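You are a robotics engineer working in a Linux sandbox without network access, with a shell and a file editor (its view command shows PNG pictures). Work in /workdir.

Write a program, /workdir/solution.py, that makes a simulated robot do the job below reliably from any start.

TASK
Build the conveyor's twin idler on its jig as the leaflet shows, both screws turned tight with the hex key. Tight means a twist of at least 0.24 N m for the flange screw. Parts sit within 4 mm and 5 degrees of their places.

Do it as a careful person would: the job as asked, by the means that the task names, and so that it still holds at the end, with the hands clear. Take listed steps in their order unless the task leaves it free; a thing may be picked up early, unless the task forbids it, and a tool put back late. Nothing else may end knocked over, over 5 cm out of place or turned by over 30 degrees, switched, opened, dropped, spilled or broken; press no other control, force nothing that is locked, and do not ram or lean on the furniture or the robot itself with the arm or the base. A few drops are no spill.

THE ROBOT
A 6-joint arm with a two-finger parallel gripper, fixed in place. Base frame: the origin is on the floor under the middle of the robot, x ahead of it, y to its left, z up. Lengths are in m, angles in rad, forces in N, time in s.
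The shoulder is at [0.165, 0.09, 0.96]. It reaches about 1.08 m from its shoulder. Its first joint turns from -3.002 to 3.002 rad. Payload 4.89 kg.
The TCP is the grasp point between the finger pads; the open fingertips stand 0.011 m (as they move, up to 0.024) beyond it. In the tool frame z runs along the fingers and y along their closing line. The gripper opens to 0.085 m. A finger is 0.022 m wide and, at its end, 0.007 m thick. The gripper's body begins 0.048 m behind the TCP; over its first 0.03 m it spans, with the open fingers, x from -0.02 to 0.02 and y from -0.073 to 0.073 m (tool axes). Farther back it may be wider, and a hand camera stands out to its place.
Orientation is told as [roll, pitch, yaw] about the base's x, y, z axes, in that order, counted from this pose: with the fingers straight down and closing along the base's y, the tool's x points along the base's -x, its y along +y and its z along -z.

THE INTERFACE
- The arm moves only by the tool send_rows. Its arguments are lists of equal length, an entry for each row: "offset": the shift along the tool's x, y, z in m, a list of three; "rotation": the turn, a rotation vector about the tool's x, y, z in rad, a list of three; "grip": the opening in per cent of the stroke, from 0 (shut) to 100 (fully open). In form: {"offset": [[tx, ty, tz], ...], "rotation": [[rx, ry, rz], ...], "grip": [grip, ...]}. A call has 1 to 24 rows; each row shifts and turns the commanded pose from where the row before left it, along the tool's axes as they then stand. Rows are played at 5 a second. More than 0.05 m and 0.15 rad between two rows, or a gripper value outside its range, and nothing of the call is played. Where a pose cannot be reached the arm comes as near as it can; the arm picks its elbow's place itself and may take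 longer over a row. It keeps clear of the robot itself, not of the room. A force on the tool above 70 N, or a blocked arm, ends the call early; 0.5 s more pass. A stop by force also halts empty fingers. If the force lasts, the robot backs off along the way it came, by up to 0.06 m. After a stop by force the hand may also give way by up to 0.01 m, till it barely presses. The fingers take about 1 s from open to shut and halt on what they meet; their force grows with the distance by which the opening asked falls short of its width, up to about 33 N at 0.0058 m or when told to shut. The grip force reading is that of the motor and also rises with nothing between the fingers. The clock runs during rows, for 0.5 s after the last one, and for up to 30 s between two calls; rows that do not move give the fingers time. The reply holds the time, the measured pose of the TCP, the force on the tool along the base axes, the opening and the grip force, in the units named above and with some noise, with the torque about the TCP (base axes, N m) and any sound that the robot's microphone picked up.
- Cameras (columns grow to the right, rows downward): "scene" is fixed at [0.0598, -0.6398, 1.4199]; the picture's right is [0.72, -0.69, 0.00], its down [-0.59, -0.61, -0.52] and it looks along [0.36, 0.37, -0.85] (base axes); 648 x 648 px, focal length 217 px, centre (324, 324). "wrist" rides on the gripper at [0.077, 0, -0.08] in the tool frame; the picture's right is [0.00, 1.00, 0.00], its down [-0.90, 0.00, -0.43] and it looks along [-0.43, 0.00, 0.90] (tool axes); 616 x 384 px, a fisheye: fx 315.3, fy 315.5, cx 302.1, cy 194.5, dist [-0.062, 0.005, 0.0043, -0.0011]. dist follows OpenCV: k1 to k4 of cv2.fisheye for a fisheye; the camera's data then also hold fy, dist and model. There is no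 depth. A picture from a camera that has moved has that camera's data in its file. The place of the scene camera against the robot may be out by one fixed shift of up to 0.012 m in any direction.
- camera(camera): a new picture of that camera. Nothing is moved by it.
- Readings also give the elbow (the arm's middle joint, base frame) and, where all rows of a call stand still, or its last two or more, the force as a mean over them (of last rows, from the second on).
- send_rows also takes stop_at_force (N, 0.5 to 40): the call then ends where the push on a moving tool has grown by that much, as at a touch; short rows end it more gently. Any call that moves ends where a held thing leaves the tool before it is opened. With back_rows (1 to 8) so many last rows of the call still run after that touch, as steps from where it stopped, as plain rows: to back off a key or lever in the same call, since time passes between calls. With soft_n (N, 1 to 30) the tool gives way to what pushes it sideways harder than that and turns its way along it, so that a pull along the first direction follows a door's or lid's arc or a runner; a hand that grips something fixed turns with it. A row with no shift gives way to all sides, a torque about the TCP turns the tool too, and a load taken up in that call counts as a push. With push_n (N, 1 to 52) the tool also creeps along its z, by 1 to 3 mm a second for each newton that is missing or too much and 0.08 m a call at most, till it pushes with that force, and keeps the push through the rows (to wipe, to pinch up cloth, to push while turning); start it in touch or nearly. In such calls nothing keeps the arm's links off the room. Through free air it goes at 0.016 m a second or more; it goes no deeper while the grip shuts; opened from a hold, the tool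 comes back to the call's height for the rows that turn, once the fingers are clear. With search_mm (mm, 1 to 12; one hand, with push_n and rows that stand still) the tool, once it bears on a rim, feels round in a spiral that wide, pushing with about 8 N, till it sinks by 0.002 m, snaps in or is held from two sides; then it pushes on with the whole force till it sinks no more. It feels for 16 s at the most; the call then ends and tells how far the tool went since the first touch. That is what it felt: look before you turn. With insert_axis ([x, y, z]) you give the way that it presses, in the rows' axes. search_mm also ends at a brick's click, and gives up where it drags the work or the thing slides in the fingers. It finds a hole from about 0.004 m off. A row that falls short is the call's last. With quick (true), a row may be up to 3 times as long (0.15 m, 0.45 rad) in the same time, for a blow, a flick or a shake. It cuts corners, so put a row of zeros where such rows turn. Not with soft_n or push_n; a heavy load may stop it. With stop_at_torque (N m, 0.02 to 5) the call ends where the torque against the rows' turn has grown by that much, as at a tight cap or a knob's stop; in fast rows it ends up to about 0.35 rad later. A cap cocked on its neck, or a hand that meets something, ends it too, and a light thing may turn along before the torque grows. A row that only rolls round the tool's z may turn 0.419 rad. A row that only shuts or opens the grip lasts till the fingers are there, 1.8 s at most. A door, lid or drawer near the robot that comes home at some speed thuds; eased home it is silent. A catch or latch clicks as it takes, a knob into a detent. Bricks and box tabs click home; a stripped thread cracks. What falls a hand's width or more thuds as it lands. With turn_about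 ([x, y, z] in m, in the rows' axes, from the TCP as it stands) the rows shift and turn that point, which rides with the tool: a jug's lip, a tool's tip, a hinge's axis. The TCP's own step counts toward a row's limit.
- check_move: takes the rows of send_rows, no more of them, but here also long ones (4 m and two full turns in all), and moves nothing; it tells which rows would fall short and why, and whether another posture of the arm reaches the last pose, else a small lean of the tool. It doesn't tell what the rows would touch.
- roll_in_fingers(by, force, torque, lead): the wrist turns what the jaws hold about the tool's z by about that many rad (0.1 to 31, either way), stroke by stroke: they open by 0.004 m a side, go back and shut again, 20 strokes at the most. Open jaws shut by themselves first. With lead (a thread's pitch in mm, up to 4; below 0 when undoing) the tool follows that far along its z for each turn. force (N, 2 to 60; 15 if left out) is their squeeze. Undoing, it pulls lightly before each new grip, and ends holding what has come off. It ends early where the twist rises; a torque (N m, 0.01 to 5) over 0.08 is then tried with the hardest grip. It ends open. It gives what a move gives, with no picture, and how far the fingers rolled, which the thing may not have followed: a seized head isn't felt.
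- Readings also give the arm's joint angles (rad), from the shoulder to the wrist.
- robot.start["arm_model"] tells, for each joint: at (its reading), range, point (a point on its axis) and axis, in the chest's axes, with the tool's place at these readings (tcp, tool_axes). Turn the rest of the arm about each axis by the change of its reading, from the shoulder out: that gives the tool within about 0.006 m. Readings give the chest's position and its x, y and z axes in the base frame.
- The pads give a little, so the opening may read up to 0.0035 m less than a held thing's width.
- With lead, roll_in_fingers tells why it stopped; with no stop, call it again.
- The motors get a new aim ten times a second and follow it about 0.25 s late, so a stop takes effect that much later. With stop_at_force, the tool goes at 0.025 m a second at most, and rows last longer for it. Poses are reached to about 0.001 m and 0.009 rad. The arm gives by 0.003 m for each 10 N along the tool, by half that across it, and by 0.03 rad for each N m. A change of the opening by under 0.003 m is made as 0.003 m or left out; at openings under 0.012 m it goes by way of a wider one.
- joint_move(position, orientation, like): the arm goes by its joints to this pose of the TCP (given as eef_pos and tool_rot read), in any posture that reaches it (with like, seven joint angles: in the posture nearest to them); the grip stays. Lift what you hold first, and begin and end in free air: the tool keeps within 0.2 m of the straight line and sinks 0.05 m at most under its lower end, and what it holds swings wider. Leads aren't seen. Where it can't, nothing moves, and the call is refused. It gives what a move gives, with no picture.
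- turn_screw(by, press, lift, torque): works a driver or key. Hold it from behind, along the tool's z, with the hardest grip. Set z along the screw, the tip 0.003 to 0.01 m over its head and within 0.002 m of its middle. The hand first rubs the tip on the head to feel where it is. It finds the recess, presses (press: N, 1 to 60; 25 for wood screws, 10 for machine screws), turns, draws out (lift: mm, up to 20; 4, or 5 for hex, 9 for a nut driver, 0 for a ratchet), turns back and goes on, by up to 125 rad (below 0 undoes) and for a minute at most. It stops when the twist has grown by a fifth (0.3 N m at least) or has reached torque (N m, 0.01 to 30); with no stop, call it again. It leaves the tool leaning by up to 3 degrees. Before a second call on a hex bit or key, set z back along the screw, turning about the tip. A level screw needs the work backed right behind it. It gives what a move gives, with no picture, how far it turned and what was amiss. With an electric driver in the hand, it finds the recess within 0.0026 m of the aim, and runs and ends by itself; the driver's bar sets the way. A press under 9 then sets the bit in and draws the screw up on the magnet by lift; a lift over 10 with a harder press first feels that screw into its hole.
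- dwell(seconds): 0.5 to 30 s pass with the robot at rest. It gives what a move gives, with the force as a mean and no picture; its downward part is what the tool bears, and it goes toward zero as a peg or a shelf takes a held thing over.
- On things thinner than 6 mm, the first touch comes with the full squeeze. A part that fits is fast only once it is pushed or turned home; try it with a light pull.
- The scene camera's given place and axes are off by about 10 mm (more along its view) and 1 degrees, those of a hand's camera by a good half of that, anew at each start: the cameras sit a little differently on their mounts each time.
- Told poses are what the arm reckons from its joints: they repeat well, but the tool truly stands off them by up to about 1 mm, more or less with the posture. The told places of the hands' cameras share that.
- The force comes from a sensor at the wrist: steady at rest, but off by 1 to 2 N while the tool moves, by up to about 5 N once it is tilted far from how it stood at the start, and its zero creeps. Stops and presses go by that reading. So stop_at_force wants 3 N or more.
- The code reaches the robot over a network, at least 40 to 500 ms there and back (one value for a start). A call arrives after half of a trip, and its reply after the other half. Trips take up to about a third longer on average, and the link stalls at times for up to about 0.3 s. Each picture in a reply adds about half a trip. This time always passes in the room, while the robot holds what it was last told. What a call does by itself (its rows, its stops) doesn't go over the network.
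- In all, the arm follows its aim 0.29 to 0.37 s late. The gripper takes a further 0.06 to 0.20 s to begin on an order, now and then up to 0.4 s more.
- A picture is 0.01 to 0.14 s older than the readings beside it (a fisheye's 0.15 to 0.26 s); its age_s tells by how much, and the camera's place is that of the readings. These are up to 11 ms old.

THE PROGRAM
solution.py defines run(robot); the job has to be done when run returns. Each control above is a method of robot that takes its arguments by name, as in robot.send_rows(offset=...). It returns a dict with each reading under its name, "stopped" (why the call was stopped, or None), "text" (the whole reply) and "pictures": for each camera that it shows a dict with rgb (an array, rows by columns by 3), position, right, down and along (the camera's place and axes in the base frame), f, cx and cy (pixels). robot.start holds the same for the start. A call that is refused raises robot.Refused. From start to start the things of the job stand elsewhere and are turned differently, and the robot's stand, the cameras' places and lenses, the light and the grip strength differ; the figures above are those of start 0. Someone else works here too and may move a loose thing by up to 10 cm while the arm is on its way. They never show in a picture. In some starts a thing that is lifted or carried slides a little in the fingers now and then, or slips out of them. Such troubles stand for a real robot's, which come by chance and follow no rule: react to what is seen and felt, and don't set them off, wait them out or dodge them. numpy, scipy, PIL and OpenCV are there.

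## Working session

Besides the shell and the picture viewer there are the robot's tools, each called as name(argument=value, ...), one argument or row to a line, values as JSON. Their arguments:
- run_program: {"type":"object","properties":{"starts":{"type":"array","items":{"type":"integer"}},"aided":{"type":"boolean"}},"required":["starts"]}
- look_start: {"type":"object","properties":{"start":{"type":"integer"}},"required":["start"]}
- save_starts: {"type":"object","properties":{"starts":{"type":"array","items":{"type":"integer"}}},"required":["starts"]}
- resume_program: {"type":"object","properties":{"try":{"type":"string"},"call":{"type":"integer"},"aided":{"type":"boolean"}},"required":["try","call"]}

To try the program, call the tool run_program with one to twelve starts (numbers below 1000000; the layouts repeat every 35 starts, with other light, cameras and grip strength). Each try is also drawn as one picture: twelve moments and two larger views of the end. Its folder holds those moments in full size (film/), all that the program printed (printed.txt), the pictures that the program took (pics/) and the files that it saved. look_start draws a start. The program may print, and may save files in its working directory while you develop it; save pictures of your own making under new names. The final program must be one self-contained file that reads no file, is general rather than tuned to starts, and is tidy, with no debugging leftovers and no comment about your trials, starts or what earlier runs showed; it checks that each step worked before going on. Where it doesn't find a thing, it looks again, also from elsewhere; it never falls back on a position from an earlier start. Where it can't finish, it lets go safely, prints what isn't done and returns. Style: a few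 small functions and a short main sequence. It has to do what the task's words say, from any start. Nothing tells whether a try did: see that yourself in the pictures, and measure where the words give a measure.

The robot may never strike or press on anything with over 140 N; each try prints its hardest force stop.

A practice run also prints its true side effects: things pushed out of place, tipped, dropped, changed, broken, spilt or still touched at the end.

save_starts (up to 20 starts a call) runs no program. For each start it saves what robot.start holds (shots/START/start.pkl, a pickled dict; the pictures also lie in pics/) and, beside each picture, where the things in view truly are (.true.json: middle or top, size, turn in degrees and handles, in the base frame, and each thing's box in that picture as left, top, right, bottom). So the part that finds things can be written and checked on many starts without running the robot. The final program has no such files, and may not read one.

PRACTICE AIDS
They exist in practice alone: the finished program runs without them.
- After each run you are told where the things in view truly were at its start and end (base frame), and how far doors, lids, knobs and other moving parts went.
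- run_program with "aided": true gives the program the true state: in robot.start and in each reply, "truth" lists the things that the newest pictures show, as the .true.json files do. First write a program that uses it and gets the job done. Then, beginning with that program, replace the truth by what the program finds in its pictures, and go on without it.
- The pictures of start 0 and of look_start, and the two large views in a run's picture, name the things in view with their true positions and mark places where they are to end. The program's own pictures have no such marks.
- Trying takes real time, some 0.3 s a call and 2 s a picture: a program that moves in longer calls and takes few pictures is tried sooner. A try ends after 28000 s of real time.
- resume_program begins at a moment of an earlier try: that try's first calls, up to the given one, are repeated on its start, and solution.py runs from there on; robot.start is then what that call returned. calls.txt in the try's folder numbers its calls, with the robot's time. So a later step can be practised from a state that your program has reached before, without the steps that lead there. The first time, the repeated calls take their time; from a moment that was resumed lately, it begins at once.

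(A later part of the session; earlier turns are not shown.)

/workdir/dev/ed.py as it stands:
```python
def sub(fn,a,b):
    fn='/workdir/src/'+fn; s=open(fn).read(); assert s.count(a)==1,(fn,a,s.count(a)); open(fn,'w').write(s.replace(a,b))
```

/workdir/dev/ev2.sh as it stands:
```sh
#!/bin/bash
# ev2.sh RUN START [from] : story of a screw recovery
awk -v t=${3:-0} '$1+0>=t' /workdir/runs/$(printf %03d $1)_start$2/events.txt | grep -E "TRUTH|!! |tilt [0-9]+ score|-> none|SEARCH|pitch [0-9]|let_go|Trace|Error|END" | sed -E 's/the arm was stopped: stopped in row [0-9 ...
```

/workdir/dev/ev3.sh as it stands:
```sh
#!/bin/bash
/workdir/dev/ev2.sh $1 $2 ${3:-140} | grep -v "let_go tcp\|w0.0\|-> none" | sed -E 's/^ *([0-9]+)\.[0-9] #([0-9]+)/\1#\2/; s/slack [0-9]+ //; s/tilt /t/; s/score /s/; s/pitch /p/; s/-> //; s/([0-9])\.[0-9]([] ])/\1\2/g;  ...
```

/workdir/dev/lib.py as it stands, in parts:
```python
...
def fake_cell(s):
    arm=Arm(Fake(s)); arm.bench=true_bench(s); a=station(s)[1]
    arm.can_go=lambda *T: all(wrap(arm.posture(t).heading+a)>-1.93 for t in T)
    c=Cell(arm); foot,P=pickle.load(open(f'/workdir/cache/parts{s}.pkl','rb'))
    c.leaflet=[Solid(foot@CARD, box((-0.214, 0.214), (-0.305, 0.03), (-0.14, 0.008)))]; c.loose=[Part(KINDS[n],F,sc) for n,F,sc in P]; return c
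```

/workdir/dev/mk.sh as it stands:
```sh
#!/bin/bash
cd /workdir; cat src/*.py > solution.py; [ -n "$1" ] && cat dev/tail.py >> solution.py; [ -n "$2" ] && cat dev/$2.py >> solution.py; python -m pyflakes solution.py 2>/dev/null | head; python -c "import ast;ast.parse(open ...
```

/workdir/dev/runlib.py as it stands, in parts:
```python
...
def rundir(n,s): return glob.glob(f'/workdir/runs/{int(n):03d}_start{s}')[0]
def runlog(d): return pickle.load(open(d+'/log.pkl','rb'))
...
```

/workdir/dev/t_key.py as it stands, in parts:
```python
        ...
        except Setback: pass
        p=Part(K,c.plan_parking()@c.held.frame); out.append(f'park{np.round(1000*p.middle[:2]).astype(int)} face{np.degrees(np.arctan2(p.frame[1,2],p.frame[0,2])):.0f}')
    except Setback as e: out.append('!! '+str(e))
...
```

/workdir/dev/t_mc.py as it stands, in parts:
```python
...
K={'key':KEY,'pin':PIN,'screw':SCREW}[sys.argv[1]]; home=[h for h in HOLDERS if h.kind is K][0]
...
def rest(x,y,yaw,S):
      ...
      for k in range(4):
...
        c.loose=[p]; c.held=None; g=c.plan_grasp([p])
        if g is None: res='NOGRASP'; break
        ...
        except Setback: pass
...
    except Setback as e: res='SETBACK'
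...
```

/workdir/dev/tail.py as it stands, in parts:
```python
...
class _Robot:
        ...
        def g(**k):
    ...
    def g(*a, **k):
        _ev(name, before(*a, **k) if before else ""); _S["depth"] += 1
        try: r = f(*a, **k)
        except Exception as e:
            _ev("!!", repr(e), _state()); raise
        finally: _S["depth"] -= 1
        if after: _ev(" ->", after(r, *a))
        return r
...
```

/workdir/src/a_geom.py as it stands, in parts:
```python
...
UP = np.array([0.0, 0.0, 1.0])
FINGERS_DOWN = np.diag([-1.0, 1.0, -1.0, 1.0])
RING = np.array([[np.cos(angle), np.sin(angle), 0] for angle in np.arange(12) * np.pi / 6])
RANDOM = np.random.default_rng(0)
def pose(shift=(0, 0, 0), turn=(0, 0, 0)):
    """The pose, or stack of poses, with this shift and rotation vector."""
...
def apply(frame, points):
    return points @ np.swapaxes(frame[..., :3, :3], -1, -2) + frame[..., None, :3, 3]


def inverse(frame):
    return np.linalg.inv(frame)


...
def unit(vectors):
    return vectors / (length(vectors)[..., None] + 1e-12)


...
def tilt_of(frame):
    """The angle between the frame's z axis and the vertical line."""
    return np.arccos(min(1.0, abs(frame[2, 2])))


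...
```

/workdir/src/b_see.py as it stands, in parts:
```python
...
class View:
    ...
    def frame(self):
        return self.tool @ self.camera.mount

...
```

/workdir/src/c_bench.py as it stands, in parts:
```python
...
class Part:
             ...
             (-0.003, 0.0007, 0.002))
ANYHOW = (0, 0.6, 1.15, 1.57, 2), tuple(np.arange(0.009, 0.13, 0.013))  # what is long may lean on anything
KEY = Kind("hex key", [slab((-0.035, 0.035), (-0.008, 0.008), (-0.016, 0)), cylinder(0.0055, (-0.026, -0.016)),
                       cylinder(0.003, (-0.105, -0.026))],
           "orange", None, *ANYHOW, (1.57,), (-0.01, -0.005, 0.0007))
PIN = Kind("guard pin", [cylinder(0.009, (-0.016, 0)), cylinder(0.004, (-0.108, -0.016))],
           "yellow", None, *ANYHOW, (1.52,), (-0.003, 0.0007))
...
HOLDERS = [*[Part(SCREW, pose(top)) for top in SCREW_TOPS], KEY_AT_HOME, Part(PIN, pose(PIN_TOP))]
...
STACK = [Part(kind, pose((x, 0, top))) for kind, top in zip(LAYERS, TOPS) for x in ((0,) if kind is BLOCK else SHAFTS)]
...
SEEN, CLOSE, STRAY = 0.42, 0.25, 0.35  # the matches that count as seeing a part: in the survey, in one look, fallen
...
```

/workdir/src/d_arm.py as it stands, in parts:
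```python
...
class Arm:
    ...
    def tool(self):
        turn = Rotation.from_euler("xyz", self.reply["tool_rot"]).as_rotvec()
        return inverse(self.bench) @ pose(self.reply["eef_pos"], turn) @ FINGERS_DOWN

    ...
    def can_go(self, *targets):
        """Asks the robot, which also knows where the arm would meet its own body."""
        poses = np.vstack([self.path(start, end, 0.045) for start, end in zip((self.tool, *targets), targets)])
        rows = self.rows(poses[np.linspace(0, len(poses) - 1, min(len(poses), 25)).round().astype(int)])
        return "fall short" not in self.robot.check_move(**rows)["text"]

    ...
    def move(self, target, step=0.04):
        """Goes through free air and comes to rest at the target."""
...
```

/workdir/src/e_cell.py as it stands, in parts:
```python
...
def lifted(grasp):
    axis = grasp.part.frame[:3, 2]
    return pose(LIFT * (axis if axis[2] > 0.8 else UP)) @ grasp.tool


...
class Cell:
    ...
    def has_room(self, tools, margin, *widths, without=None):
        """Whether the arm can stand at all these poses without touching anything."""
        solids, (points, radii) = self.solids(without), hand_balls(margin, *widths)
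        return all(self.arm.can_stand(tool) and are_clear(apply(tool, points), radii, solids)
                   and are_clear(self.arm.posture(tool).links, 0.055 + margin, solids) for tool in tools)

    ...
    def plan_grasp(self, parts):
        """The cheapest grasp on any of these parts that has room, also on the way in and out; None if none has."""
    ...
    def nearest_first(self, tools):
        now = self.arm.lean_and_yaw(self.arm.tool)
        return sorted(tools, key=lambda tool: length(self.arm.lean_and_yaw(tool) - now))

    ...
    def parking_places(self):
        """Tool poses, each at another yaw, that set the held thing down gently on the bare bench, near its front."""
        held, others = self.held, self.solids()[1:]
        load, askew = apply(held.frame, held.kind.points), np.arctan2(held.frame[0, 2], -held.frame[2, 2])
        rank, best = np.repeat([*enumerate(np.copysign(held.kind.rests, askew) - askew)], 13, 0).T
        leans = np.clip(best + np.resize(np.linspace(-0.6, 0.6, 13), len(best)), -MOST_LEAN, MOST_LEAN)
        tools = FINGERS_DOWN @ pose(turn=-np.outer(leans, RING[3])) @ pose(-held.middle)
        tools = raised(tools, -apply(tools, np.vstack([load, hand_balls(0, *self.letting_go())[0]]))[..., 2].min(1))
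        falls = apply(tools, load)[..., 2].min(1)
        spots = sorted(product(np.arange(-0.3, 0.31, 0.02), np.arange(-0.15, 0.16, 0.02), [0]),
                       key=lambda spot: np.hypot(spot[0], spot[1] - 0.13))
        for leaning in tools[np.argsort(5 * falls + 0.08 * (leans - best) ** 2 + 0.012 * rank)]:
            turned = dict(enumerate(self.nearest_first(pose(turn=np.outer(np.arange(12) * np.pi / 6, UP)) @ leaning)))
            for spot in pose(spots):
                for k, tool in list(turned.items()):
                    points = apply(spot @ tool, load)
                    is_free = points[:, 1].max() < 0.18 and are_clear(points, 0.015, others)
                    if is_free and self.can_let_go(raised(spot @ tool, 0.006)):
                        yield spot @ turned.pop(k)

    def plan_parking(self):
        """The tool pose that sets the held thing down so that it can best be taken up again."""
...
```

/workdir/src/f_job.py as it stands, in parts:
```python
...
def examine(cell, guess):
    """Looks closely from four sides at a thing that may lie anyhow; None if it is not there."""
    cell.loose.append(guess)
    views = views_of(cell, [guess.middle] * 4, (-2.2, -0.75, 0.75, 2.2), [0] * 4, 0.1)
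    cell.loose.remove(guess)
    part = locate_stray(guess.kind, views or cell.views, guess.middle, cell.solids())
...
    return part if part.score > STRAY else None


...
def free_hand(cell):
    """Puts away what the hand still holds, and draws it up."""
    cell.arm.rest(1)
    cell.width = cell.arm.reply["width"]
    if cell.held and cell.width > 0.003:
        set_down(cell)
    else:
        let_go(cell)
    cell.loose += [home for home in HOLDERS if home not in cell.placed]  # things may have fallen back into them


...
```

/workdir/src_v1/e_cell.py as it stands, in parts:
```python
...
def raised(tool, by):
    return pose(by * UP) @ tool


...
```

View /workdir/pics/look.png

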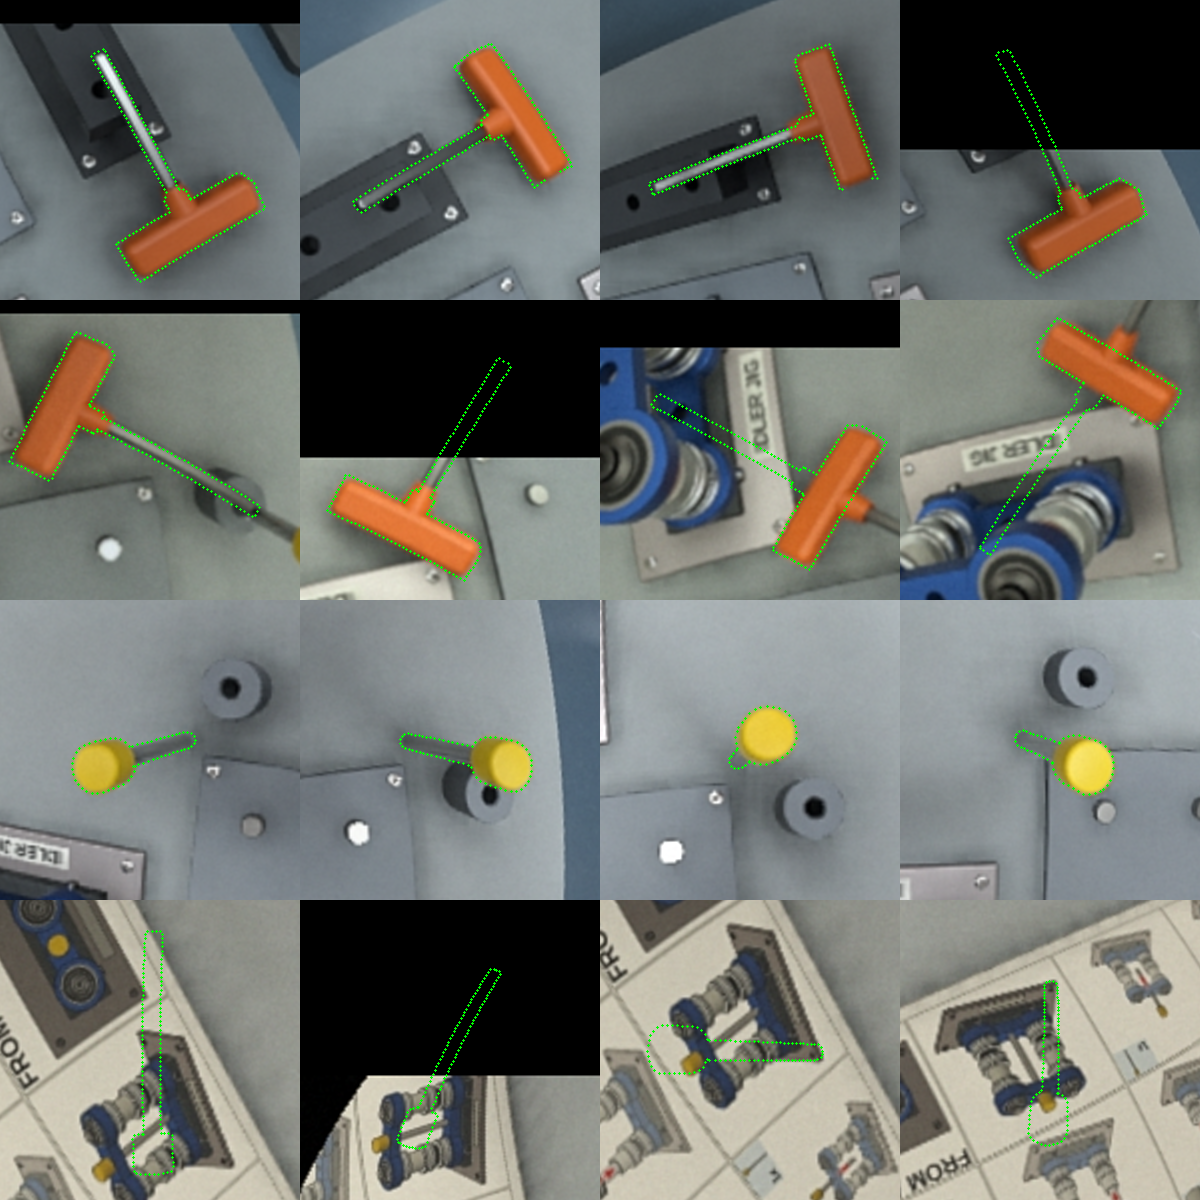

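```bash
cd /workdir/dev; export OMP_NUM_THREADS=1; python - <<'E'
from ed import sub
sub('e_cell.py','''    return part if part.score > STRAY else None
''','''    part.frame = raised(part.frame, max(0, -apply(part.frame, part.kind.points)[:, 2].min()))
    return part if part.score > STRAY else None
''') if 'return part if part.score > STRAY' in open('/workdir/src/e_cell.py').read() else sub('f_job.py','''    return part if part.score > STRAY else None
''','''    part.frame = raised(part.frame, max(0, -apply(part.frame, part.kind.points)[:, 2].min()))
    return part if part.score > STRAY else None
''')
s=open('t_mc.py').read()
s=s.replace("        c.loose=[p]; c.held=None;","        F=raised(p.frame@pose(-8e-3*UP)@pose(turn=rng.normal(0,0.04,3))@pose(8e-3*UP),rng.uniform(-0.003,0.001)); p=Part(K,raised(F,max(0,-apply(F,K.points)[:,2].min())))\n        c.loose=[p]; c.held=None;")
s=s.replace("p=Part(K,c.plan_parking()@c.held.frame)","F=c.plan_parking()@c.held.frame; z=unit(F[:3,2]*(1-UP)); m=Part(K,F).middle; p=Part(K,pose((m[0],m[1],0.008 if K is KEY else 0.009),np.arctan2(z[0],-z[1])*UP)@pose(turn=K.rests[0]*RING[0])@pose(0.008*UP))")
open('t_mc.py','w').write(s)
E
for k in key pin; do timeout 280 python t_mc.py $k 1 24 > /tmp/mc3_${k}.txt 2>&1 ; echo $k; awk '{print $1}' /tmp/mc3_${k}.txt | sort | uniq -c; cut -d']' -f2- /tmp/mc3_${k}.txt | cut -c1-90 | head -24;  done
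```

```text
key
     22 IN
      2 NOGRASP
 [w70 p80 l0.2] [w70 p52 l0.7] 8s
 [w70 p52 l0.5] 1s
 [w70 p80 l0.1] [w70 p46 l0.8] 8s
 [w70 p46 l0.6] 1s
 [w70 p86 l0.0] [w70 p74 l0.3] [w70 p46 l0.8] 15s
 [w70 p52 l0.7] 0s
 [w70 p52 l0.5] 1s
 [w70 p40 l0.8] 0s
 [w70 p52 l0.7] 1s
 [w6 p40 l0.8] [w70 p74 l0.3] [w70 p74 l0.3] [w70 p46 l0.8] 24s
 [w70 p46 l0.8] 1s
 [w70 p52 l0.8] 1s
 [w70 p52 l0.6] 1s
 [w70 p46 l0.7] 1s
 [w6 p52 l0.6] [w70 p52 l0.7] 9s
 [w70 p40 l0.9] 1s
  1s
 [w70 p80 l0.1] [w70 p46 l0.8] 8s
 [w70 p52 l0.6] 1s
 [w70 p88 l0.0] [w70 p52 l0.7] 8s
 [w70 p34 l0.9] 1s
 [w70 p52 l0.5] 1s
 [w70 p52 l0.5] 1s
  2s
pin
     22 IN
      2 NOGRASP
 [w18 p80 l0.4] [w18 p34 l0.9] 6s
 [w18 p52 l0.5] 1s
 [w18 p52 l0.6] 0s
 [w18 p34 l1.0] 1s
 [w18 p52 l0.6] 0s
 [w18 p88 l0.3] [w18 p34 l1.0] 6s
 [w18 p80 l0.1] [w18 p34 l1.0] 6s
 [w18 p34 l0.9] 1s
  2s
 [w8 p69 l0.4] [w18 p34 l0.9] 7s
 [w18 p80 l0.3] [w18 p52 l0.7] 6s
 [w18 p111 l0.5] [w18 p52 l0.7] 7s
 [w18 p80 l0.2] [w18 p34 l0.9] 6s
 [w18 p34 l0.9] 0s
 [w18 p34 l0.9] 0s
 [w8 p74 l0.3] [w18 p34 l0.9] 6s
 [w18 p86 l0.3] [w18 p34 l0.9] 6s
 [w18 p86 l0.0] [w18 p52 l0.6] 6s
 [w18 p52 l0.6] 2s
 [w18 p100 l0.1] [w18 p34 l0.9] 6s
 [w18 p69 l0.4] [w18 p46 l0.7] 6s
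 [w18 p86 l0.1] [w18 p34 l0.9] 6s
  2s
 [w18 p86 l0.1] [w18 p34 l0.9] 6s
```

```bash
cd /workdir/dev; export OMP_NUM_THREADS=1; python - <<'E'
from ed import sub
sub('e_cell.py','''            turned = dict(enumerate(self.nearest_first(pose(turn=np.outer(np.arange(12) * np.pi / 6, UP)) @ leaning)))
''','''            yaws = (np.arange(12) + RANDOM.random()) * np.pi / 6  # others each time, so that no failure repeats itself
            turned = dict(enumerate(self.nearest_first(pose(turn=np.outer(yaws, UP)) @ leaning)))
''')
E
timeout 280 python t_mc.py key 5 20 | awk '{print $1, gsub(/\[w/,"")}' | sort | uniq -c; cd ..; awk 'length>120' src/*.py; dev/mk.sh dev kit2
```

```text
     11 IN 1
      8 IN 2
      1 NOGRASP 0
1472 solution.py
```

run_program(
  starts=[24,25,3,14,19,7],
  aided=true,
)

```text
start 24: the program ran to its end; ended at 2021 s after 1119 calls; force stops 0; side effects: ir key on the floor; picture: runs/039_start24/film.png
truly, at the start (base frame, m): bearing block middle [0.478, -0.509, 0.73], turned -151.0 degrees; belt pulley middle [0.701, -0.184, 0.726], turned -102.0 degrees; belt pulley middle [0.587, -0.263, 0.729], turned 45.0 degrees; short spacer middle [0.628, -0.191, 0.724], turned 79.0 degrees; short spacer middle [1.083, -0.179, 0.724], turned -66.0 degrees; belt pulley middle [0.82, -0.012, 0.726], turned 98.0 degrees; belt pulley middle [0.662, -0.118, 0.726], turned 137.0 degrees; long spacer middle [0.758, -0.205, 0.73], turned 150.0 degrees; long spacer middle [1.009, -0.09, 0.73], turned -80.0 degrees; belt pulley middle [0.932, -0.316, 0.726], turned 109.0 degrees; belt pulley middle [0.668, -0.287, 0.726], turned 64.0 degrees; bearing block middle [0.768, -0.394, 0.73], turned 48.0 degrees; guard pin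 middle [0.737, -0.115, 0.774], turned -135.0 degrees; flange screw middle [0.568, -0.306, 0.754], turned -135.0 degrees; flange screw middle [0.54, -0.334, 0.754], turned -135.0 degrees
truly, at the end (base frame, m): bearing block middle [0.752, -0.292, 0.745], turned -135.0 degrees; belt pulley middle [0.727, -0.317, 0.78], turned -102.0 degrees; belt pulley middle [0.777, -0.267, 0.78], turned 46.0 degrees; belt pulley middle [0.726, -0.317, 0.758], turned 105.0 degrees; belt pulley middle [0.777, -0.266, 0.758], turned 128.0 degrees; long spacer middle [0.727, -0.317, 0.797], turned 150.0 degrees; bearing block middle [0.752, -0.292, 0.827], turned 45.0 degrees; guard pin middle [0.737, -0.115, 0.774], turned -135.0 degrees; black plug middle [0.371, -0.671, 0.728], turned -44.0 degrees; teal plug middle [0.409, -0.721, 0.727], turned 134.0 degrees
Setback: forced drop
Setback: forced drop
Setback: what is needed next was not found in a place where the hand has room
Setback: what is needed next was not found in a place where the hand has room
Setback: what is needed next was not found in a place where the hand has room
Setback: what is needed next was not found in a place where the hand has room
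gave up

start 25: the program ran to its end; ended at 1709 s after 970 calls; force stops 0; side effects: none; picture: runs/039_start25/film.png
truly, at the start (base frame, m): bearing block middle [0.108, -0.605, 0.731], turned -65.0 degrees; belt pulley middle [0.493, -0.612, 0.726], turned -151.0 degrees; belt pulley middle [0.731, -0.681, 0.726], turned 35.0 degrees; short spacer middle [0.739, -0.608, 0.724], turned -178.0 degrees; short spacer middle [0.62, -0.523, 0.724], turned -156.0 degrees; belt pulley middle [0.689, -0.545, 0.726], turned 142.0 degrees; belt pulley middle [0.438, -0.545, 0.726], turned -87.0 degrees; long spacer middle [0.38, -0.784, 0.73], turned -66.0 degrees; long spacer middle [0.594, -0.673, 0.736], turned -66.0 degrees; belt pulley middle [0.58, -0.832, 0.726], turned 118.0 degrees; belt pulley middle [0.341, -0.52, 0.726], turned -134.0 degrees; bearing block middle [0.259, -0.767, 0.737], turned 98.0 degrees; guard pin middle [0.54, -0.553, 0.774], turned -180.0 degrees; flange screw middle [0.285, -0.568, 0.754], turned -180.0 degrees; flange screw middle [0.245, -0.568, 0.754], turned -180.0 degrees
truly, at the end (base frame, m): bearing block middle [0.425, -0.688, 0.745], turned 0.0 degrees; belt pulley middle [0.461, -0.688, 0.78], turned -130.0 degrees; belt pulley middle [0.389, -0.688, 0.813], turned 28.0 degrees; short spacer middle [0.461, -0.688, 0.769], turned -178.0 degrees; short spacer middle [0.389, -0.688, 0.769], turned -147.0 degrees; belt pulley middle [0.389, -0.688, 0.78], turned 142.0 degrees; belt pulley middle [0.389, -0.688, 0.758], turned -91.0 degrees; long spacer middle [0.461, -0.688, 0.797], turned -67.0 degrees; long spacer middle [0.389, -0.688, 0.797], turned -65.0 degrees; belt pulley middle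 [0.461, -0.688, 0.813], turned 111.0 degrees; belt pulley middle [0.461, -0.688, 0.758], turned -107.0 degrees; bearing block middle [0.425, -0.688, 0.827], turned 180.0 degrees; guard pin middle [0.54, -0.553, 0.774], turned -180.0 degrees; flange screw middle [0.389, -0.688, 0.835], turned 0.0 degrees; flange screw middle [0.461, -0.688, 0.835], turned 19.0 degrees; t-handle hex key middle [0.192, -0.566, 0.777], turned 91.0 degrees
Setback: forced drop
Setback: what is needed next was not found in a place where the hand has room
Setback: forced drop
Setback: there is no free way for the arm
Setback: the arm fell short
Setback: the arm fell short
Setback: the arm fell short
Setback: the arm fell short
Setback: the arm fell short
Setback: the arm fell short
Stopped: too many setbacks. Not done: g flange screw, g flange screw, put hex key, put guard pin

start 3: the program ran to its end; ended at 1983 s after 1157 calls; force stops 0; side effects: none; picture: runs/039_start3/film.png
truly, at the start (base frame, m): bearing block middle [0.196, -0.512, 0.732], turned 87.0 degrees; belt pulley middle [0.679, -0.436, 0.726], turned -66.0 degrees; belt pulley middle [0.336, -0.566, 0.732], turned 168.0 degrees; short spacer middle [0.792, -0.683, 0.724], turned 70.0 degrees; short spacer middle [0.776, -0.496, 0.724], turned 93.0 degrees; belt pulley middle [0.399, -0.436, 0.726], turned 140.0 degrees; belt pulley middle [0.535, -0.426, 0.726], turned -99.0 degrees; long spacer middle [0.792, -0.569, 0.73], turned -111.0 degrees; long spacer middle [0.522, -0.666, 0.73], turned 123.0 degrees; belt pulley middle [0.642, -0.567, 0.732], turned -70.0 degrees; belt pulley middle [0.501, -0.496, 0.726], turned -26.0 degrees; bearing block middle [0.407, -0.683, 0.73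], turned -114.0 degrees; guard pin middle [0.59, -0.453, 0.774], turned -180.0 degrees; flange screw middle [0.335, -0.468, 0.754], turned -180.0 degrees; flange screw middle [0.295, -0.468, 0.754], turned -180.0 degrees; t-handle hex key middle [0.245, -0.468, 0.776], turned -90.0 degrees
truly, at the end (base frame, m): bearing block middle [0.475, -0.588, 0.827], turned 180.0 degrees; belt pulley middle [0.439, -0.588, 0.758], turned -65.0 degrees; short spacer middle [0.511, -0.588, 0.769], turned 62.0 degrees; short spacer middle [0.439, -0.588, 0.769], turned 93.0 degrees; belt pulley middle [0.511, -0.588, 0.78], turned -101.0 degrees; long spacer middle [0.439, -0.588, 0.797], turned 123.0 degrees; belt pulley middle [0.511, -0.588, 0.758], turned -64.0 degrees; belt pulley middle [0.439, -0.588, 0.78], turned 90.0 degrees; bearing block middle [0.475, -0.588, 0.745], turned -180.0 degrees; guard pin middle [0.59, -0.453, 0.774], turned -180.0 degrees; flange screw middle [0.439, -0.588, 0.835], turned 171.0 degrees; flange screw middle [0.511, -0.588, 0.835], turned 175.0 degrees; t-handle hex key middle [0.217, -0.418, 0.772], turned -139.0 degrees; black plug middle [-0.062, -0.587, 0.728], turned -89.0 degrees; teal plug middle [-0.07, -0.649, 0.727], turned 89.0 degrees; red plug middle [-0.072, -0.709, 0.727], turned 89.0 degrees
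Setback: the arm was stopped: stopped in row 5: the held thing left the tool; the commanded pose is now the measured one
Setback: forced drop
Setback: the fingers did not get hold of the hex key
Setback: what is needed next was not found in a place where the hand has room
Setback: what is needed next was not found in a place where the hand has room
Setback: what is needed next was not found in a place where the hand has room
Setback: what is needed next was not found in a place where the hand has room
gave up

start 14: the program ran to its end; ended at 1657 s after 963 calls; force stops 0; side effects: ir key on the floor; picture: runs/039_start14/film.png
truly, at the start (base frame, m): bearing block middle [0.474, -0.568, 0.727], turned -177.0 degrees; belt pulley middle [0.499, -0.497, 0.726], turned 124.0 degrees; belt pulley middle [0.442, -0.748, 0.726], turned -138.0 degrees; short spacer middle [0.355, -0.759, 0.724], turned -125.0 degrees; short spacer middle [0.597, -0.456, 0.724], turned 9.0 degrees; belt pulley middle [0.688, -0.482, 0.726], turned 74.0 degrees; belt pulley middle [0.813, -0.519, 0.726], turned 118.0 degrees; long spacer middle [0.437, -0.679, 0.736], turned -43.0 degrees; long spacer middle [0.672, -0.786, 0.73], turned 0.0 degrees; belt pulley middle [0.52, -0.791, 0.726], turned -84.0 degrees; belt pulley middle [0.251, -0.756, 0.726], turned -105.0 degrees; bearing block middle [0.575, -0.676, 0.736], turned 125.0 degrees; guard pin middle [0.59, -0.503, 0.774], turned -180.0 degrees; flange screw middle [0.335, -0.518, 0.754], turned -180.0 degrees; flange screw middle [0.295, -0.518, 0.754], turned -180.0 degrees; t-handle hex key middle [0.245, -0.518, 0.776], turned -90.0 degrees
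truly, at the end (base frame, m): bearing block middle [0.475, -0.638, 0.827], turned 180.0 degrees; belt pulley middle [0.511, -0.638, 0.78], turned 121.0 degrees; belt pulley middle [0.439, -0.638, 0.758], turned -132.0 degrees; short spacer middle [0.511, -0.638, 0.769], turned -15.0 degrees; belt pulley middle [0.511, -0.638, 0.758], turned 70.0 degrees; belt pulley middle [0.439, -0.638, 0.813], turned 118.0 degrees; belt pulley middle [0.439, -0.638, 0.78], turned -91.0 degrees; bearing block middle [0.475, -0.638, 0.745], turned 180.0 degrees; guard pin middle [0.59, -0.503, 0.774], turned -180.0 degrees; flange screw middle [0.439, -0.638, 0.835], turned -146.0 degrees; flange screw middle [0.511, -0.638, 0.835], turned -130.0 degrees; black plug middle [-0.062, -0.637, 0.728], turned -89.0 degrees; teal plug middle [-0.07, -0.699, 0.727], turned 89.0 degrees; red plug middle [-0.072, -0.759, 0.727], turned 89.0 degrees
Setback: forced drop
Setback: what is needed next was not found in a place where the hand has room
Setback: what is needed next was not found in a place where the hand has room
Setback: what is needed next was not found in a place where the hand has room
Setback: what is needed next was not found in a place where the hand has room
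Setback: what is needed next was not found in a place where the hand has room
gave up

start 19: the program ran to its end; ended at 2267 s after 1285 calls; force stops 0; side effects: none; picture: runs/039_start19/film.png
truly, at the start (base frame, m): bearing block middle [0.306, -0.494, 0.733], turned -152.0 degrees; belt pulley middle [0.706, -0.517, 0.726], turned -105.0 degrees; belt pulley middle [0.447, -0.51, 0.732], turned 93.0 degrees; short spacer middle [0.485, -0.63, 0.73], turned -85.0 degrees; short spacer middle [0.593, -0.675, 0.724], turned 155.0 degrees; belt pulley middle [0.596, -0.563, 0.732], turned -92.0 degrees; belt pulley middle [0.706, -0.67, 0.726], turned 83.0 degrees; long spacer middle [0.4, -0.363, 0.73], turned -25.0 degrees; long spacer middle [0.526, -0.676, 0.73], turned -66.0 degrees; belt pulley middle [0.555, -0.394, 0.726], turned 111.0 degrees; belt pulley middle [0.169, -0.615, 0.73], turned 147.0 degrees; bearing block middle [0.294, -0.617, 0.73], turned 49.0 degrees; guard pin middle [0.49, -0.403, 0.774], turned -180.0 degrees; flange screw middle [0.235, -0.418, 0.754], turned -180.0 degrees; flange screw middle [0.195, -0.418, 0.754], turned -180.0 degrees; t-handle hex key middle [0.145, -0.418, 0.776], turned -90.0 degrees
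truly, at the end (base frame, m): bearing block middle [0.375, -0.538, 0.826], turned 180.0 degrees; belt pulley middle [0.339, -0.538, 0.758], turned -115.0 degrees; belt pulley middle [0.339, -0.538, 0.78], turned -91.0 degrees; belt pulley middle [0.411, -0.538, 0.758], turned 112.0 degrees; belt pulley middle [0.411, -0.538, 0.78], turned 166.0 degrees; bearing block middle [0.375, -0.538, 0.745], turned 0.0 degrees; guard pin middle [0.375, -0.538, 0.795], turned 163.0 degrees; flange screw middle [0.339, -0.538, 0.833], turned -168.0 degrees; flange screw middle [0.411, -0.538, 0.833], turned -163.0 degrees; t-handle hex key middle [0.144, -0.417, 0.777], turned 90.0 degrees; leaflet middle [0.452, -0.838, 0.853], turned -171.0 degrees
Setback: the hand has no room to put the bearing block in
Setback: the arm was stopped: stopped in row 5: the held thing left the tool; the commanded pose is now the measured one
Setback: forced drop
Setback: forced drop
Setback: forced drop

start 7: the program ran to its end; ended at 2320 s after 1268 calls; force stops 0; side effects: none; picture: runs/039_start7/film.png
truly, at the start (base frame, m): bearing block middle [0.427, -0.735, 0.727], turned 176.0 degrees; belt pulley middle [0.72, -0.518, 0.726], turned 74.0 degrees; belt pulley middle [0.401, -0.523, 0.726], turned -124.0 degrees; short spacer middle [0.583, -0.545, 0.73], turned 160.0 degrees; short spacer middle [0.678, -0.794, 0.724], turned 64.0 degrees; belt pulley middle [0.455, -0.675, 0.732], turned 164.0 degrees; belt pulley middle [0.665, -0.47, 0.726], turned 85.0 degrees; long spacer middle [0.458, -0.487, 0.73], turned 131.0 degrees; long spacer middle [0.314, -0.71, 0.734], turned 30.0 degrees; belt pulley middle [0.469, -0.599, 0.732], turned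 -118.0 degrees; belt pulley middle [0.18, -0.769, 0.726], turned 56.0 degrees; bearing block middle [0.143, -0.667, 0.738], turned 106.0 degrees; guard pin middle [0.54, -0.503, 0.774], turned -180.0 degrees; flange screw middle [0.285, -0.518, 0.754], turned -180.0 degrees; flange screw middle [0.245, -0.518, 0.754], turned -180.0 degrees; t-handle hex key middle [0.195, -0.518, 0.776], turned -90.0 degrees
truly, at the end (base frame, m): bearing block middle [0.425, -0.638, 0.745], turned -180.0 degrees; belt pulley middle [0.389, -0.638, 0.813], turned 74.0 degrees; short spacer middle [0.389, -0.638, 0.769], turned -59.0 degrees; long spacer middle [0.389, -0.638, 0.797], turned 132.0 degrees; belt pulley middle [0.389, -0.638, 0.78], turned -132.0 degrees; belt pulley middle [0.389, -0.638, 0.758], turned 72.0 degrees; bearing block middle [0.425, -0.638, 0.827], turned -180.0 degrees; guard pin middle [0.54, -0.503, 0.774], turned -180.0 degrees; flange screw middle [0.389, -0.638, 0.834], turned 44.0 degrees; flange screw middle [0.461, -0.638, 0.834], turned 64.0 degrees; t-handle hex key middle [0.16, -0.55, 0.772], turned 158.0 degrees; black plug middle [-0.112, -0.637, 0.728], turned -89.0 degrees; teal plug middle [-0.12, -0.699, 0.727], turned 89.0 degrees; red plug middle [-0.122, -0.759, 0.727], turned 89.0 degrees
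Setback: the arm was stopped: stopped in row 5: the held thing left the tool; the commanded pose is now the measured one
Setback: forced drop
Setback: forced drop
Setback: what is needed next was not found in a place where the hand has room
Setback: what is needed next was not found in a place where the hand has room
Setback: what is needed next was not found in a place where the hand has room
Setback: the fingers did not get hold of the hex key
gave up
```

```bash
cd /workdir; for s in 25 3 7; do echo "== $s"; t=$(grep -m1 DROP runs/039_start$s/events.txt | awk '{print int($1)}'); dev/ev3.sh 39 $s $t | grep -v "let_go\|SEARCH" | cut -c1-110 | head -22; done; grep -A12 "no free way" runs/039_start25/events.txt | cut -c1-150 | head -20
```

```text
== 25
1013#523 DROP hex key p0 tcp[-128 58 259] w16.0
1019#528 TRUTH [([-128, 2, 16], 100)]
1168#618 [-85 1 11] t88 s0.47
1196#636 !! ('NOGRASP
1330#727 [-84 2 9] t103 s0.48
1351#739 hex key at [-90 1 9] t103 p123 w 70
1404#787 [-44 129 8] t91 s0.53
1425#793 hex key at [-43 127 8] t91 p52 w 70
1466#812 hex key at [-230 120 101] t0 p0 w 16
1477#818 DROP hex key p0 tcp[-194 97 260] w16.0
1483#823 TRUTH [([-269, 43, 13], 90)]
1608#909 [-269 0 13] t91 s0.53
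1624#914 hex key at [-268 2 13] t91 p46 w 70
1669#931 !! ('there is no free way for the arm') tcp[-248 125 133] w79.0
1675#936 !! ('the arm fell short') tcp[-248 125 133] w85.1
1708#966 END
== 3
1093#598 DROP hex key p0 tcp[-166 81 260] w16.1
1099#603 TRUTH [([-103, 133, 8], 90)]
1232#692 [-61 127 9] t96 s0.54
1246#697 hex key at [-60 127 9] t96 p52 w 70
1294#715 hex key at [-230 120 101] t0 p0 w 16
1424#803 !! ('NOGRASP
1974#1154 END
== 7
1249#638 DROP hex key p0 tcp[-149 71 259] w16.0
1256#643 TRUTH [([-215, -102, 11], 81)]
1399#730 [-189 -68 19] t80 s0.48
1423#742 hex key at [-190 -63 19] t80 p52 w 70
1460#761 hex key at [-230 120 101] t0 p0 w 16
1474#767 DROP hex key p0 tcp[-114 49 260] w16.0
1481#772 TRUTH [([2, 97, 52], 180)]
1624#858 !! ('NOGRASP
1933#1038 [3 96 9] t92 s0.35
1968#1057 !! ('NOGRASP
2120#1150 [3 97 9 ] t92 s0.35
2143#1157 hex key at [3 98 9 ] t92 p40 w 70
2177#1176 hex key at [-230 120 101] t0 p0 w 16
2311#1264 END
 1669.1 #931     !! Setback('there is no free way for the arm') tcp[-248.6  125.1  133.4] F[-0.7, -0.7, 0.0] w79.0
 1669.1 #931    !! Setback('there is no free way for the arm') tcp[-248.6  125.1  133.4] F[-0.7, -0.7, 0.0] w79.0
 1669.1 #931   !! Setback('there is no free way for the arm') tcp[-248.6  125.1  133.4] F[-0.7, -0.7, 0.0] w79.0
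 1669.1 #931  free_hand 
 1671.9 #932   let_go tcp[-248.6  125.1  133.4] F[-0.9, -0.5, 0.1] w79.0
 1675.9 #936    !! Setback('the arm fell short') tcp[-248.6  125.1  133.4] F[-0.7, -0.6, 0.1] w85.1
 1675.9 #936   !! Setback('the arm fell short') tcp[-248.6  125.1  133.4] F[-0.7, -0.6, 0.1] w85.1
 1675.9 #936  free_hand 
 1677.4 #937   let_go tcp[-248.6  125.1  133.4] F[-0.9, -0.4, 0.1] w85.1
 1681.2 #941    !! Setback('the arm fell short') tcp[-248.6  125.1  133.4] F[-0.9, -0.6, 0.2] w85.1
 1681.2 #941   !! Setback('the arm fell short') tcp[-248.6  125.1  133.4] F[-0.9, -0.6, 0.2] w85.1
 1681.2 #941  free_hand 
 1682.8 #942   let_go tcp[-248.6  125.1  133.4] F[-0.9, -0.6, 0.0] w85.1
 1686.7 #946    !! Setback('the arm fell short') tcp[-248.6  125.1  133.4] F[-0.7, -0.6, 0.3] w85.1
 1686.7 #946   !! Setback('the arm fell short') tcp[-248.6  125.1  133.4] F[-0.7, -0.6, 0.3] w85.1
```

```bash
cd /workdir; grep -B22 -m1 "no free way" runs/039_start25/events.txt | cut -c1-150; echo; awk '$1>1293 && $1<1430' runs/039_start3/events.txt | cut -c1-150 | head -24; cd dev; python - <<'E'
from runlib import *
np.set_printoptions(suppress=True,linewidth=200,precision=3)
L=runlog(rundir(39,25)); C=[x for x in L if x[0]=='call']
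for x in C[922:937]: print(x[1],x[2],{k:(v if k!='text' else v[:260]) for k,v in x[3].items() if k in('clock','eef_pos','tool_rot','stopped','width','text') and v is not None})
E
```

```text
 1575.1 #893    -> top of hex key None
 1575.1 #893   find_stray hex key
 1575.1 #893    examine 
 1608.1 #909     -> [-269.8    0.9   13.1] tilt 91 score 0.53
 1608.1 #909    -> [-269.8    0.9   13.1] tilt 91 score 0.53
 1608.1 #909   -> hex[-270    1   13]0.53
 1608.1 #909  tighten 
 1608.1 #909   pick 
 1608.1 #909    reach_for 
 1624.7 #914     fit pic102 score 0.59 shift[0.8 1.  0.8] tilt 46>46
 1624.7 #914     fit pic102 score 0.59 shift[0.8 1.  0.8] tilt 46>46
 1624.7 #914     -> hex key at [-268.8    2.    13.1] tilt 91 pitch 46 slack 15 w 70
 1629.8 #916       TRUE in hand err [-3.2  0.5 -1.3] tilt 90 (thought 89) z 63
 1631.5 #917   insert hex key [-230.  120.  109.]
 1633.9 #920       TRUE in hand err [-2.9  0.4 -1.7] tilt 1 (thought 1) z 161
 1642.8 #923    SEARCH from tcp[-244.6  120.1  129.2] F[-0.4, 0.1, -0.3] w69.9
 1642.8 #923       TRUE in hand err [-5.7  0.1 -1.6] tilt 5 (thought 2) z 97
 1642.8 #924    send_rows 
 1662.8 #924      to tcp[-249.3  123.2   96.4] F[-1.0, -13.7, 3.3] w69.9
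 1663.9 #925    let_go hex key at [-234.8  123.7  103.5] tcp[-249.4  123.2   96.4] F[-0.6, -12.6, 9.3] w69.9
 1669.1 #929   pick 
 1669.1 #929    reach_for 
 1669.1 #931     !! Setback('there is no free way for the arm') tcp[-248.6  125.1  133.4] F[-0.7, -0.7, 0.0] w79.0

 1294.6 #715     -> hex key at [-230.  120.  101.] tilt 0 pitch 0 slack 15 w 16
 1298.6 #717    !! Setback('the fingers did not get hold of the hex key') tcp[-230.1  119.1  106.6] F[0.0, -1.6, -0.4] w0.0
 1298.6 #717   !! Setback('the fingers did not get hold of the hex key') tcp[-230.1  119.1  106.6] F[0.0, -1.6, -0.4] w0.0
 1298.6 #717  free_hand 
 1300.1 #718   let_go tcp[-230.1  119.1  106.6] F[-0.1, -1.7, -0.5] w0.0
 1302.9 #720  survey 
 1372.4 #780  take_stock 
 1372.4 #780   feel_top 
 1386.0 #787    -> top of hex key None
 1386.0 #787   find_stray hex key
 1386.0 #787    examine 
 1424.1 #803     -> none
 1424.1 #803    -> none
 1424.1 #803   -> 
 1424.1 #803  tighten 
 1424.1 #803   pick 
 1424.1 #803    reach_for 
 1424.1 #803     !! Setback('what is needed next was not found in a place where the hand has room') tcp[-256.3  170.9  106.4] F[-0.4, -0.2, -0.9] w84.
 1424.1 #803    !! Setback('what is needed next was not found in a place where the hand has room') tcp[-256.3  170.9  106.4] F[-0.4, -0.2, -0.9] w84.8
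 1424.1 #803   !! Setback('what is needed next was not found in a place where the hand has room') tcp[-256.3  170.9  106.4] F[-0.4, -0.2, -0.9] w84.8
 1424.1 #803  free_hand 
send_rows {'stop_at_force': 10} {'clock': 1642.8, 'eef_pos': [0.18, -0.568, 0.85], 'tool_rot': [-0.004, -0.798, 0.002], 'width': 0.0699, 'stopped': "stopped in row 14: the force on the tool changed by as much as was asked; the commanded pose now lies on the row's line, as far along as the tool got"}
send_rows {'push_n': 10, 'search_mm': 5, 'insert_axis': [0.7159612436980671, 0.0027925526618171443, 0.6981344420467653]} {'clock': 1662.8, 'eef_pos': [0.1753, -0.5649, 0.8172], 'tool_rot': [-0.052, -0.803, 0.054], 'width': 0.0699}
send_rows {'stop_at_force': 10} {'clock': 1663.9, 'eef_pos': [0.1752, -0.5649, 0.8172], 'tool_rot': [-0.052, -0.805, 0.054], 'width': 0.0699}
send_rows {} {'clock': 1665.7, 'eef_pos': [0.1752, -0.565, 0.8172], 'tool_rot': [-0.052, -0.805, 0.054], 'width': 0.079}
send_rows {} {'clock': 1667.2, 'eef_pos': [0.1766, -0.5617, 0.852], 'tool_rot': [-0.007, -0.799, 0.021], 'width': 0.079}
send_rows {} {'clock': 1668.2, 'eef_pos': [0.176, -0.563, 0.8542], 'tool_rot': [-0.019, -0.801, 0.03], 'width': 0.079}
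send_rows {} {'clock': 1669.1, 'eef_pos': [0.176, -0.563, 0.8542], 'tool_rot': [-0.019, -0.801, 0.03], 'width': 0.079}
check_move {} {'text': 'every row is in reach'}
check_move {} {'text': "would fall short: row 1 (row 1: the arm would meet the robot's body; short by 0.027 m and 0.0 rad; another posture of the arm reaches the last pose)"}
dwell {'seconds': 1} {'clock': 1671.9, 'eef_pos': [0.176, -0.563, 0.8542], 'tool_rot': [-0.019, -0.801, 0.03], 'width': 0.079}
send_rows {} {'clock': 1673.0, 'eef_pos': [0.176, -0.563, 0.8542], 'tool_rot': [-0.019, -0.801, 0.03], 'width': 0.0851}
send_rows {} {'clock': 1674.0, 'eef_pos': [0.176, -0.563, 0.8542], 'tool_rot': [-0.019, -0.801, 0.03], 'width': 0.0851}
send_rows {} {'clock': 1674.9, 'eef_pos': [0.176, -0.563, 0.8542], 'tool_rot': [-0.019, -0.801, 0.03], 'width': 0.0851}
send_rows {} {'clock': 1675.9, 'eef_pos': [0.176, -0.563, 0.8542], 'tool_rot': [-0.019, -0.801, 0.03], 'width': 0.0851}
dwell {'seconds': 1} {'clock': 1677.4, 'eef_pos': [0.176, -0.563, 0.8542], 'tool_rot': [-0.019, -0.801, 0.03], 'width': 0.0851}
```

```bash
cd /workdir; awk '$1>1246 && $1<1295' runs/039_start3/events.txt | cut -c1-150 | head -24; echo; awk '$1>1423 && $1<1461' runs/039_start7/events.txt | cut -c1-150 | head -12;  awk '$1>2176' runs/039_start7/events.txt | cut -c1-150 | head -4; awk '$1>2143 && $1<2177' runs/039_start7/events.txt | cut -c1-150 | head -12; for s in 24 14; do grep -A3 DROP runs/039_start$s/events.txt | grep "DROP\|TRUTH" | cut -c1-120; done
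```

```text
 1246.6 #697     fit pic67 score 0.56 shift[-0.5  0.7 -0.5] tilt 52>52
 1246.6 #697     fit pic67 score 0.56 shift[-0.5  0.1 -0.5] tilt 52>52
 1246.6 #697     -> hex key at [-60.6 127.1   9.1] tilt 96 pitch 52 slack 7 w 70
 1251.3 #699       TRUE in hand err [-6.9 -0.2  5.4] tilt 88 (thought 84) z 55
 1252.9 #700   insert hex key [-230.  120.  109.]
 1255.2 #703       TRUE in hand err [-6.5  0.1  9.1] tilt 10 (thought 0) z 159
 1262.9 #706    SEARCH from tcp[-241.7  120.1  139.2] F[-3.0, -1.2, -1.1] w70.1
 1262.9 #706       TRUE in hand err [-12.1  -0.3  13.6] tilt 19 (thought 1) z 135
 1262.9 #707    send_rows 
 1280.2 #707      to tcp[-241.4  115.9  135. ] F[-3.0, -0.3, 6.4] w70.1
 1280.2 #707       TRUE in hand err [-41.2   0.2  19.1] tilt 55 (thought 1) z 98
 1284.5 #708    let_go hex key at [-230.8  116.4   99.4] tcp[-242.4  116.2   97.5] F[-4.5, -1.6, 1.0] w70.1
 1284.5 #708        TRUE in hand err [ 11.6  55.2 -26.3] tilt 178 (thought 0) z 97
 1287.2 #710   pick 
 1287.2 #710    reach_for 
 1294.6 #715     -> hex key at [-230.  120.  101.] tilt 0 pitch 0 slack 15 w 16

 1423.9 #742     fit pic68 score 0.46 shift[-0.5 -1.7  0.8] tilt 51>51
 1423.9 #742     fit pic68 score 0.42 shift[-3.4  0.3  1.8] tilt 51>51
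 1423.9 #742     -> hex key at [-190.   -63.9   19.1] tilt 80 pitch 52 slack 12 w 70
 1428.9 #744       TRUE in hand err [-2.5  0.3  1.8] tilt 81 (thought 80) z 66
 1430.7 #745   insert hex key [-230.  120.  109.]
 1433.7 #749       TRUE in hand err [-2.4  1.2  3. ] tilt 2 (thought 0) z 158
 1442.1 #752    SEARCH from tcp[-219.5  119.7  141.9] F[-0.9, 0.7, 1.9] w69.9
 1442.1 #753    send_rows stopped in row 2: it sank and bears again, or is held from two sides; the commanded pose i
 1448.0 #753      to tcp[-219.5  118.3  110.1] F[-1.2, 0.2, 2.1] w69.9
 1449.5 #754    let_go hex key at [-230.3  118.4  113. ] tcp[-219.2  118.3  110.1] F[-0.9, 0.8, 1.9] w69.9
 1449.5 #754        TRUE in hand err [-2.5  3.4  1.8] tilt 1 (thought 1) z 110
 1452.4 #756   pick 
 2177.7 #1176     -> hex key at [-230.  120.  101.] tilt 0 pitch 0 slack 15 w 16
 2181.9 #1178    !! Setback('the fingers did not get hold of the hex key') tcp[-229.5  118.9  107.3] F[0.7, -1.1, 0.0] w0.0
 2181.9 #1178   !! Setback('the fingers did not get hold of the hex key') tcp[-229.5  118.9  107.3] F[0.7, -1.1, 0.0] w0.0
 2181.9 #1178  free_hand 
 2143.3 #1157     fit pic149 score 0.45 shift[-0.1 -1.7 -0. ] tilt 40>40
 2143.3 #1157     fit pic149 score 0.45 shift[-0.1 -1.7 -0. ] tilt 40>40
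 2143.3 #1157     -> hex key at [ 3.8 98.8  9. ] tilt 92 pitch 40 slack 12 w 70
 2148.5 #1159       TRUE in hand err [  6.4  -1.3 -60.7] tilt 179 (thought 88) z 56
 2150.3 #1160   insert hex key [-230.  120.  109.]
 2153.3 #1164       TRUE in hand err [  6.2  -0.8 -60.8] tilt 87 (thought 0) z 159
 2166.7 #1169    let_go hex key at [-229.8  120.   101.2] tcp[-216.7  120.    94. ] F[-0.5, 0.0, 0.7] w69.9
 2166.7 #1169        TRUE in hand err [-28.   24.7  17.6] tilt 172 (thought 0) z 94
 2169.4 #1171   pick 
 2169.4 #1171    reach_for 
 1091.6 #521   DROP hex key pitch 0 tcp[-117.8   50.6  260. ] F[0.0, -0.4, 0.1] w16.0
 1486.9 #759   DROP hex key pitch 0 tcp[-200.7  101.7  260.3] F[-0.4, -0.4, 0.2] w16.0
 1493.7 #764     TRUTH []
 1056.2 #534   DROP hex key pitch 0 tcp[-146.    68.5  259.9] F[-1.4, 0.4, -0.7] w16.0
 1062.8 #539     TRUTH []
```

```bash
cd /workdir/dev; export OMP_NUM_THREADS=1; python - <<'E'
from ed import sub
sub('c_bench.py','ANYHOW = (0, 0.6, 1.15, 1.57, 2), tuple(np.arange(0.009, 0.13, 0.013))  # what is long may lean on anything','ANYHOW = (0, 0.6, 1.15, 1.57, 2, np.pi), np.arange(0.009, 0.13, 0.013)  # what is long may lean on anything')
sub('f_job.py','''    """Puts away what the hand still holds, and draws it up."""
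    cell.arm.rest(1)
    cell.width = cell.arm.reply["width"]
''','''    """Puts away what the hand still holds, and draws it up; by way of the jig if the robot's own body bars that."""
    arm = cell.arm
    arm.rest(1)
    cell.width, aside = arm.reply["width"], pose(0.02 * UP - 0.04 * unit(arm.tool[:3, 3] * (1 - UP))) @ arm.tool
    if not arm.can_go(raised(arm.tool, 0.04)) and cell.has_room([aside], 0, cell.width):
        arm.move(aside, 0.01)
''')
E
grep -n "TRUTH\|find_stray" ../runs/039_start3/events.txt | tail -5 | cut -c1-60; python t_lost2.py "[(39,3,'key',1386),(39,7,'key',1590)]" | cut -c1-230; cat > t_up.py <<'E'
from lib import *
for s,x,y,yaw in [(3,-0.258,0.17,0.7),(7,0.002,0.097,1),(24,-0.08,-0.08,2),(30,0.08,0.07,0)]:
  for K in (KEY,PIN):
    home=[h for h in HOLDERS if h.kind is K][0]
    c=fake_cell(s); arm=c.arm; c.placed={*[h for h in HOLDERS[2:] if h is not home],*STACK}
    p=Part(K,pose((x,y,0),yaw*UP)@pose(turn=np.pi*RING[0])); c.loose=[p]; g=c.plan_grasp([p])
    if g is None: print(s,K.name,'none'); continue
    c.held=Part(K,inverse(g.tool)@p.frame); c.loose=[]; T=arm.bench@lifted(g); arm.reply=dict(arm.reply,eef_pos=T[:3,3],tool_rot=Rotation.from_matrix((T@FINGERS_DOWN)[:3,:3]).as_euler('xyz'),width=g.width)
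    F=c.plan_parking()@c.held.frame
    print(s,K.name,f'w{1000*g.width:.0f} p{np.degrees(np.arccos(-c.held.frame[2,2])):.0f} lean {tilt_of(g.tool):.2f} parked tilt {np.degrees(np.arccos(F[2,2])):.0f} low {1000*apply(F,K.points)[:,2].min():.0f}')
E
python t_up.py
```

```text
246: 1386.0 #787   find_stray hex key
263: 1521.1 #873   find_stray hex key
280: 1661.6 #962   find_stray hex key
297: 1798.1 #1050   find_stray hex key
314: 1937.0 #1138   find_stray hex key
3 1386 true [(-258, 170, 52, 180)] patches [[-263, 167, 9], [-144, 165, 126]] 2 0.54@[-258  170   51]t179 gap-1 0.16@[-166  185   58]t16 gap8 20s
7 1590 true [(2, 97, 52, 180)] patches [[4, 101, 9], [111, 134, 113]] 2 0.57@[3 97 53]t180 gap1 0.16@[128 136 133]t131 gap4 22s
3 hex key w16 p134 lean 0.80 parked tilt 90 low 0
3 guard pin w18 p128 lean 0.90 parked tilt 76 low -0
7 hex key w16 p151 lean 0.50 parked tilt 97 low 0
7 guard pin w18 p128 lean 0.90 parked tilt 81 low 0
24 hex key w70 p140 lean 0.70 parked tilt 124 low 2
24 guard pin w18 p128 lean 0.90 parked tilt 81 low 0
30 hex key w11 p128 lean 0.90 parked tilt 90 low 0
30 guard pin w18 p128 lean 0.90 parked tilt 81 low 0
```

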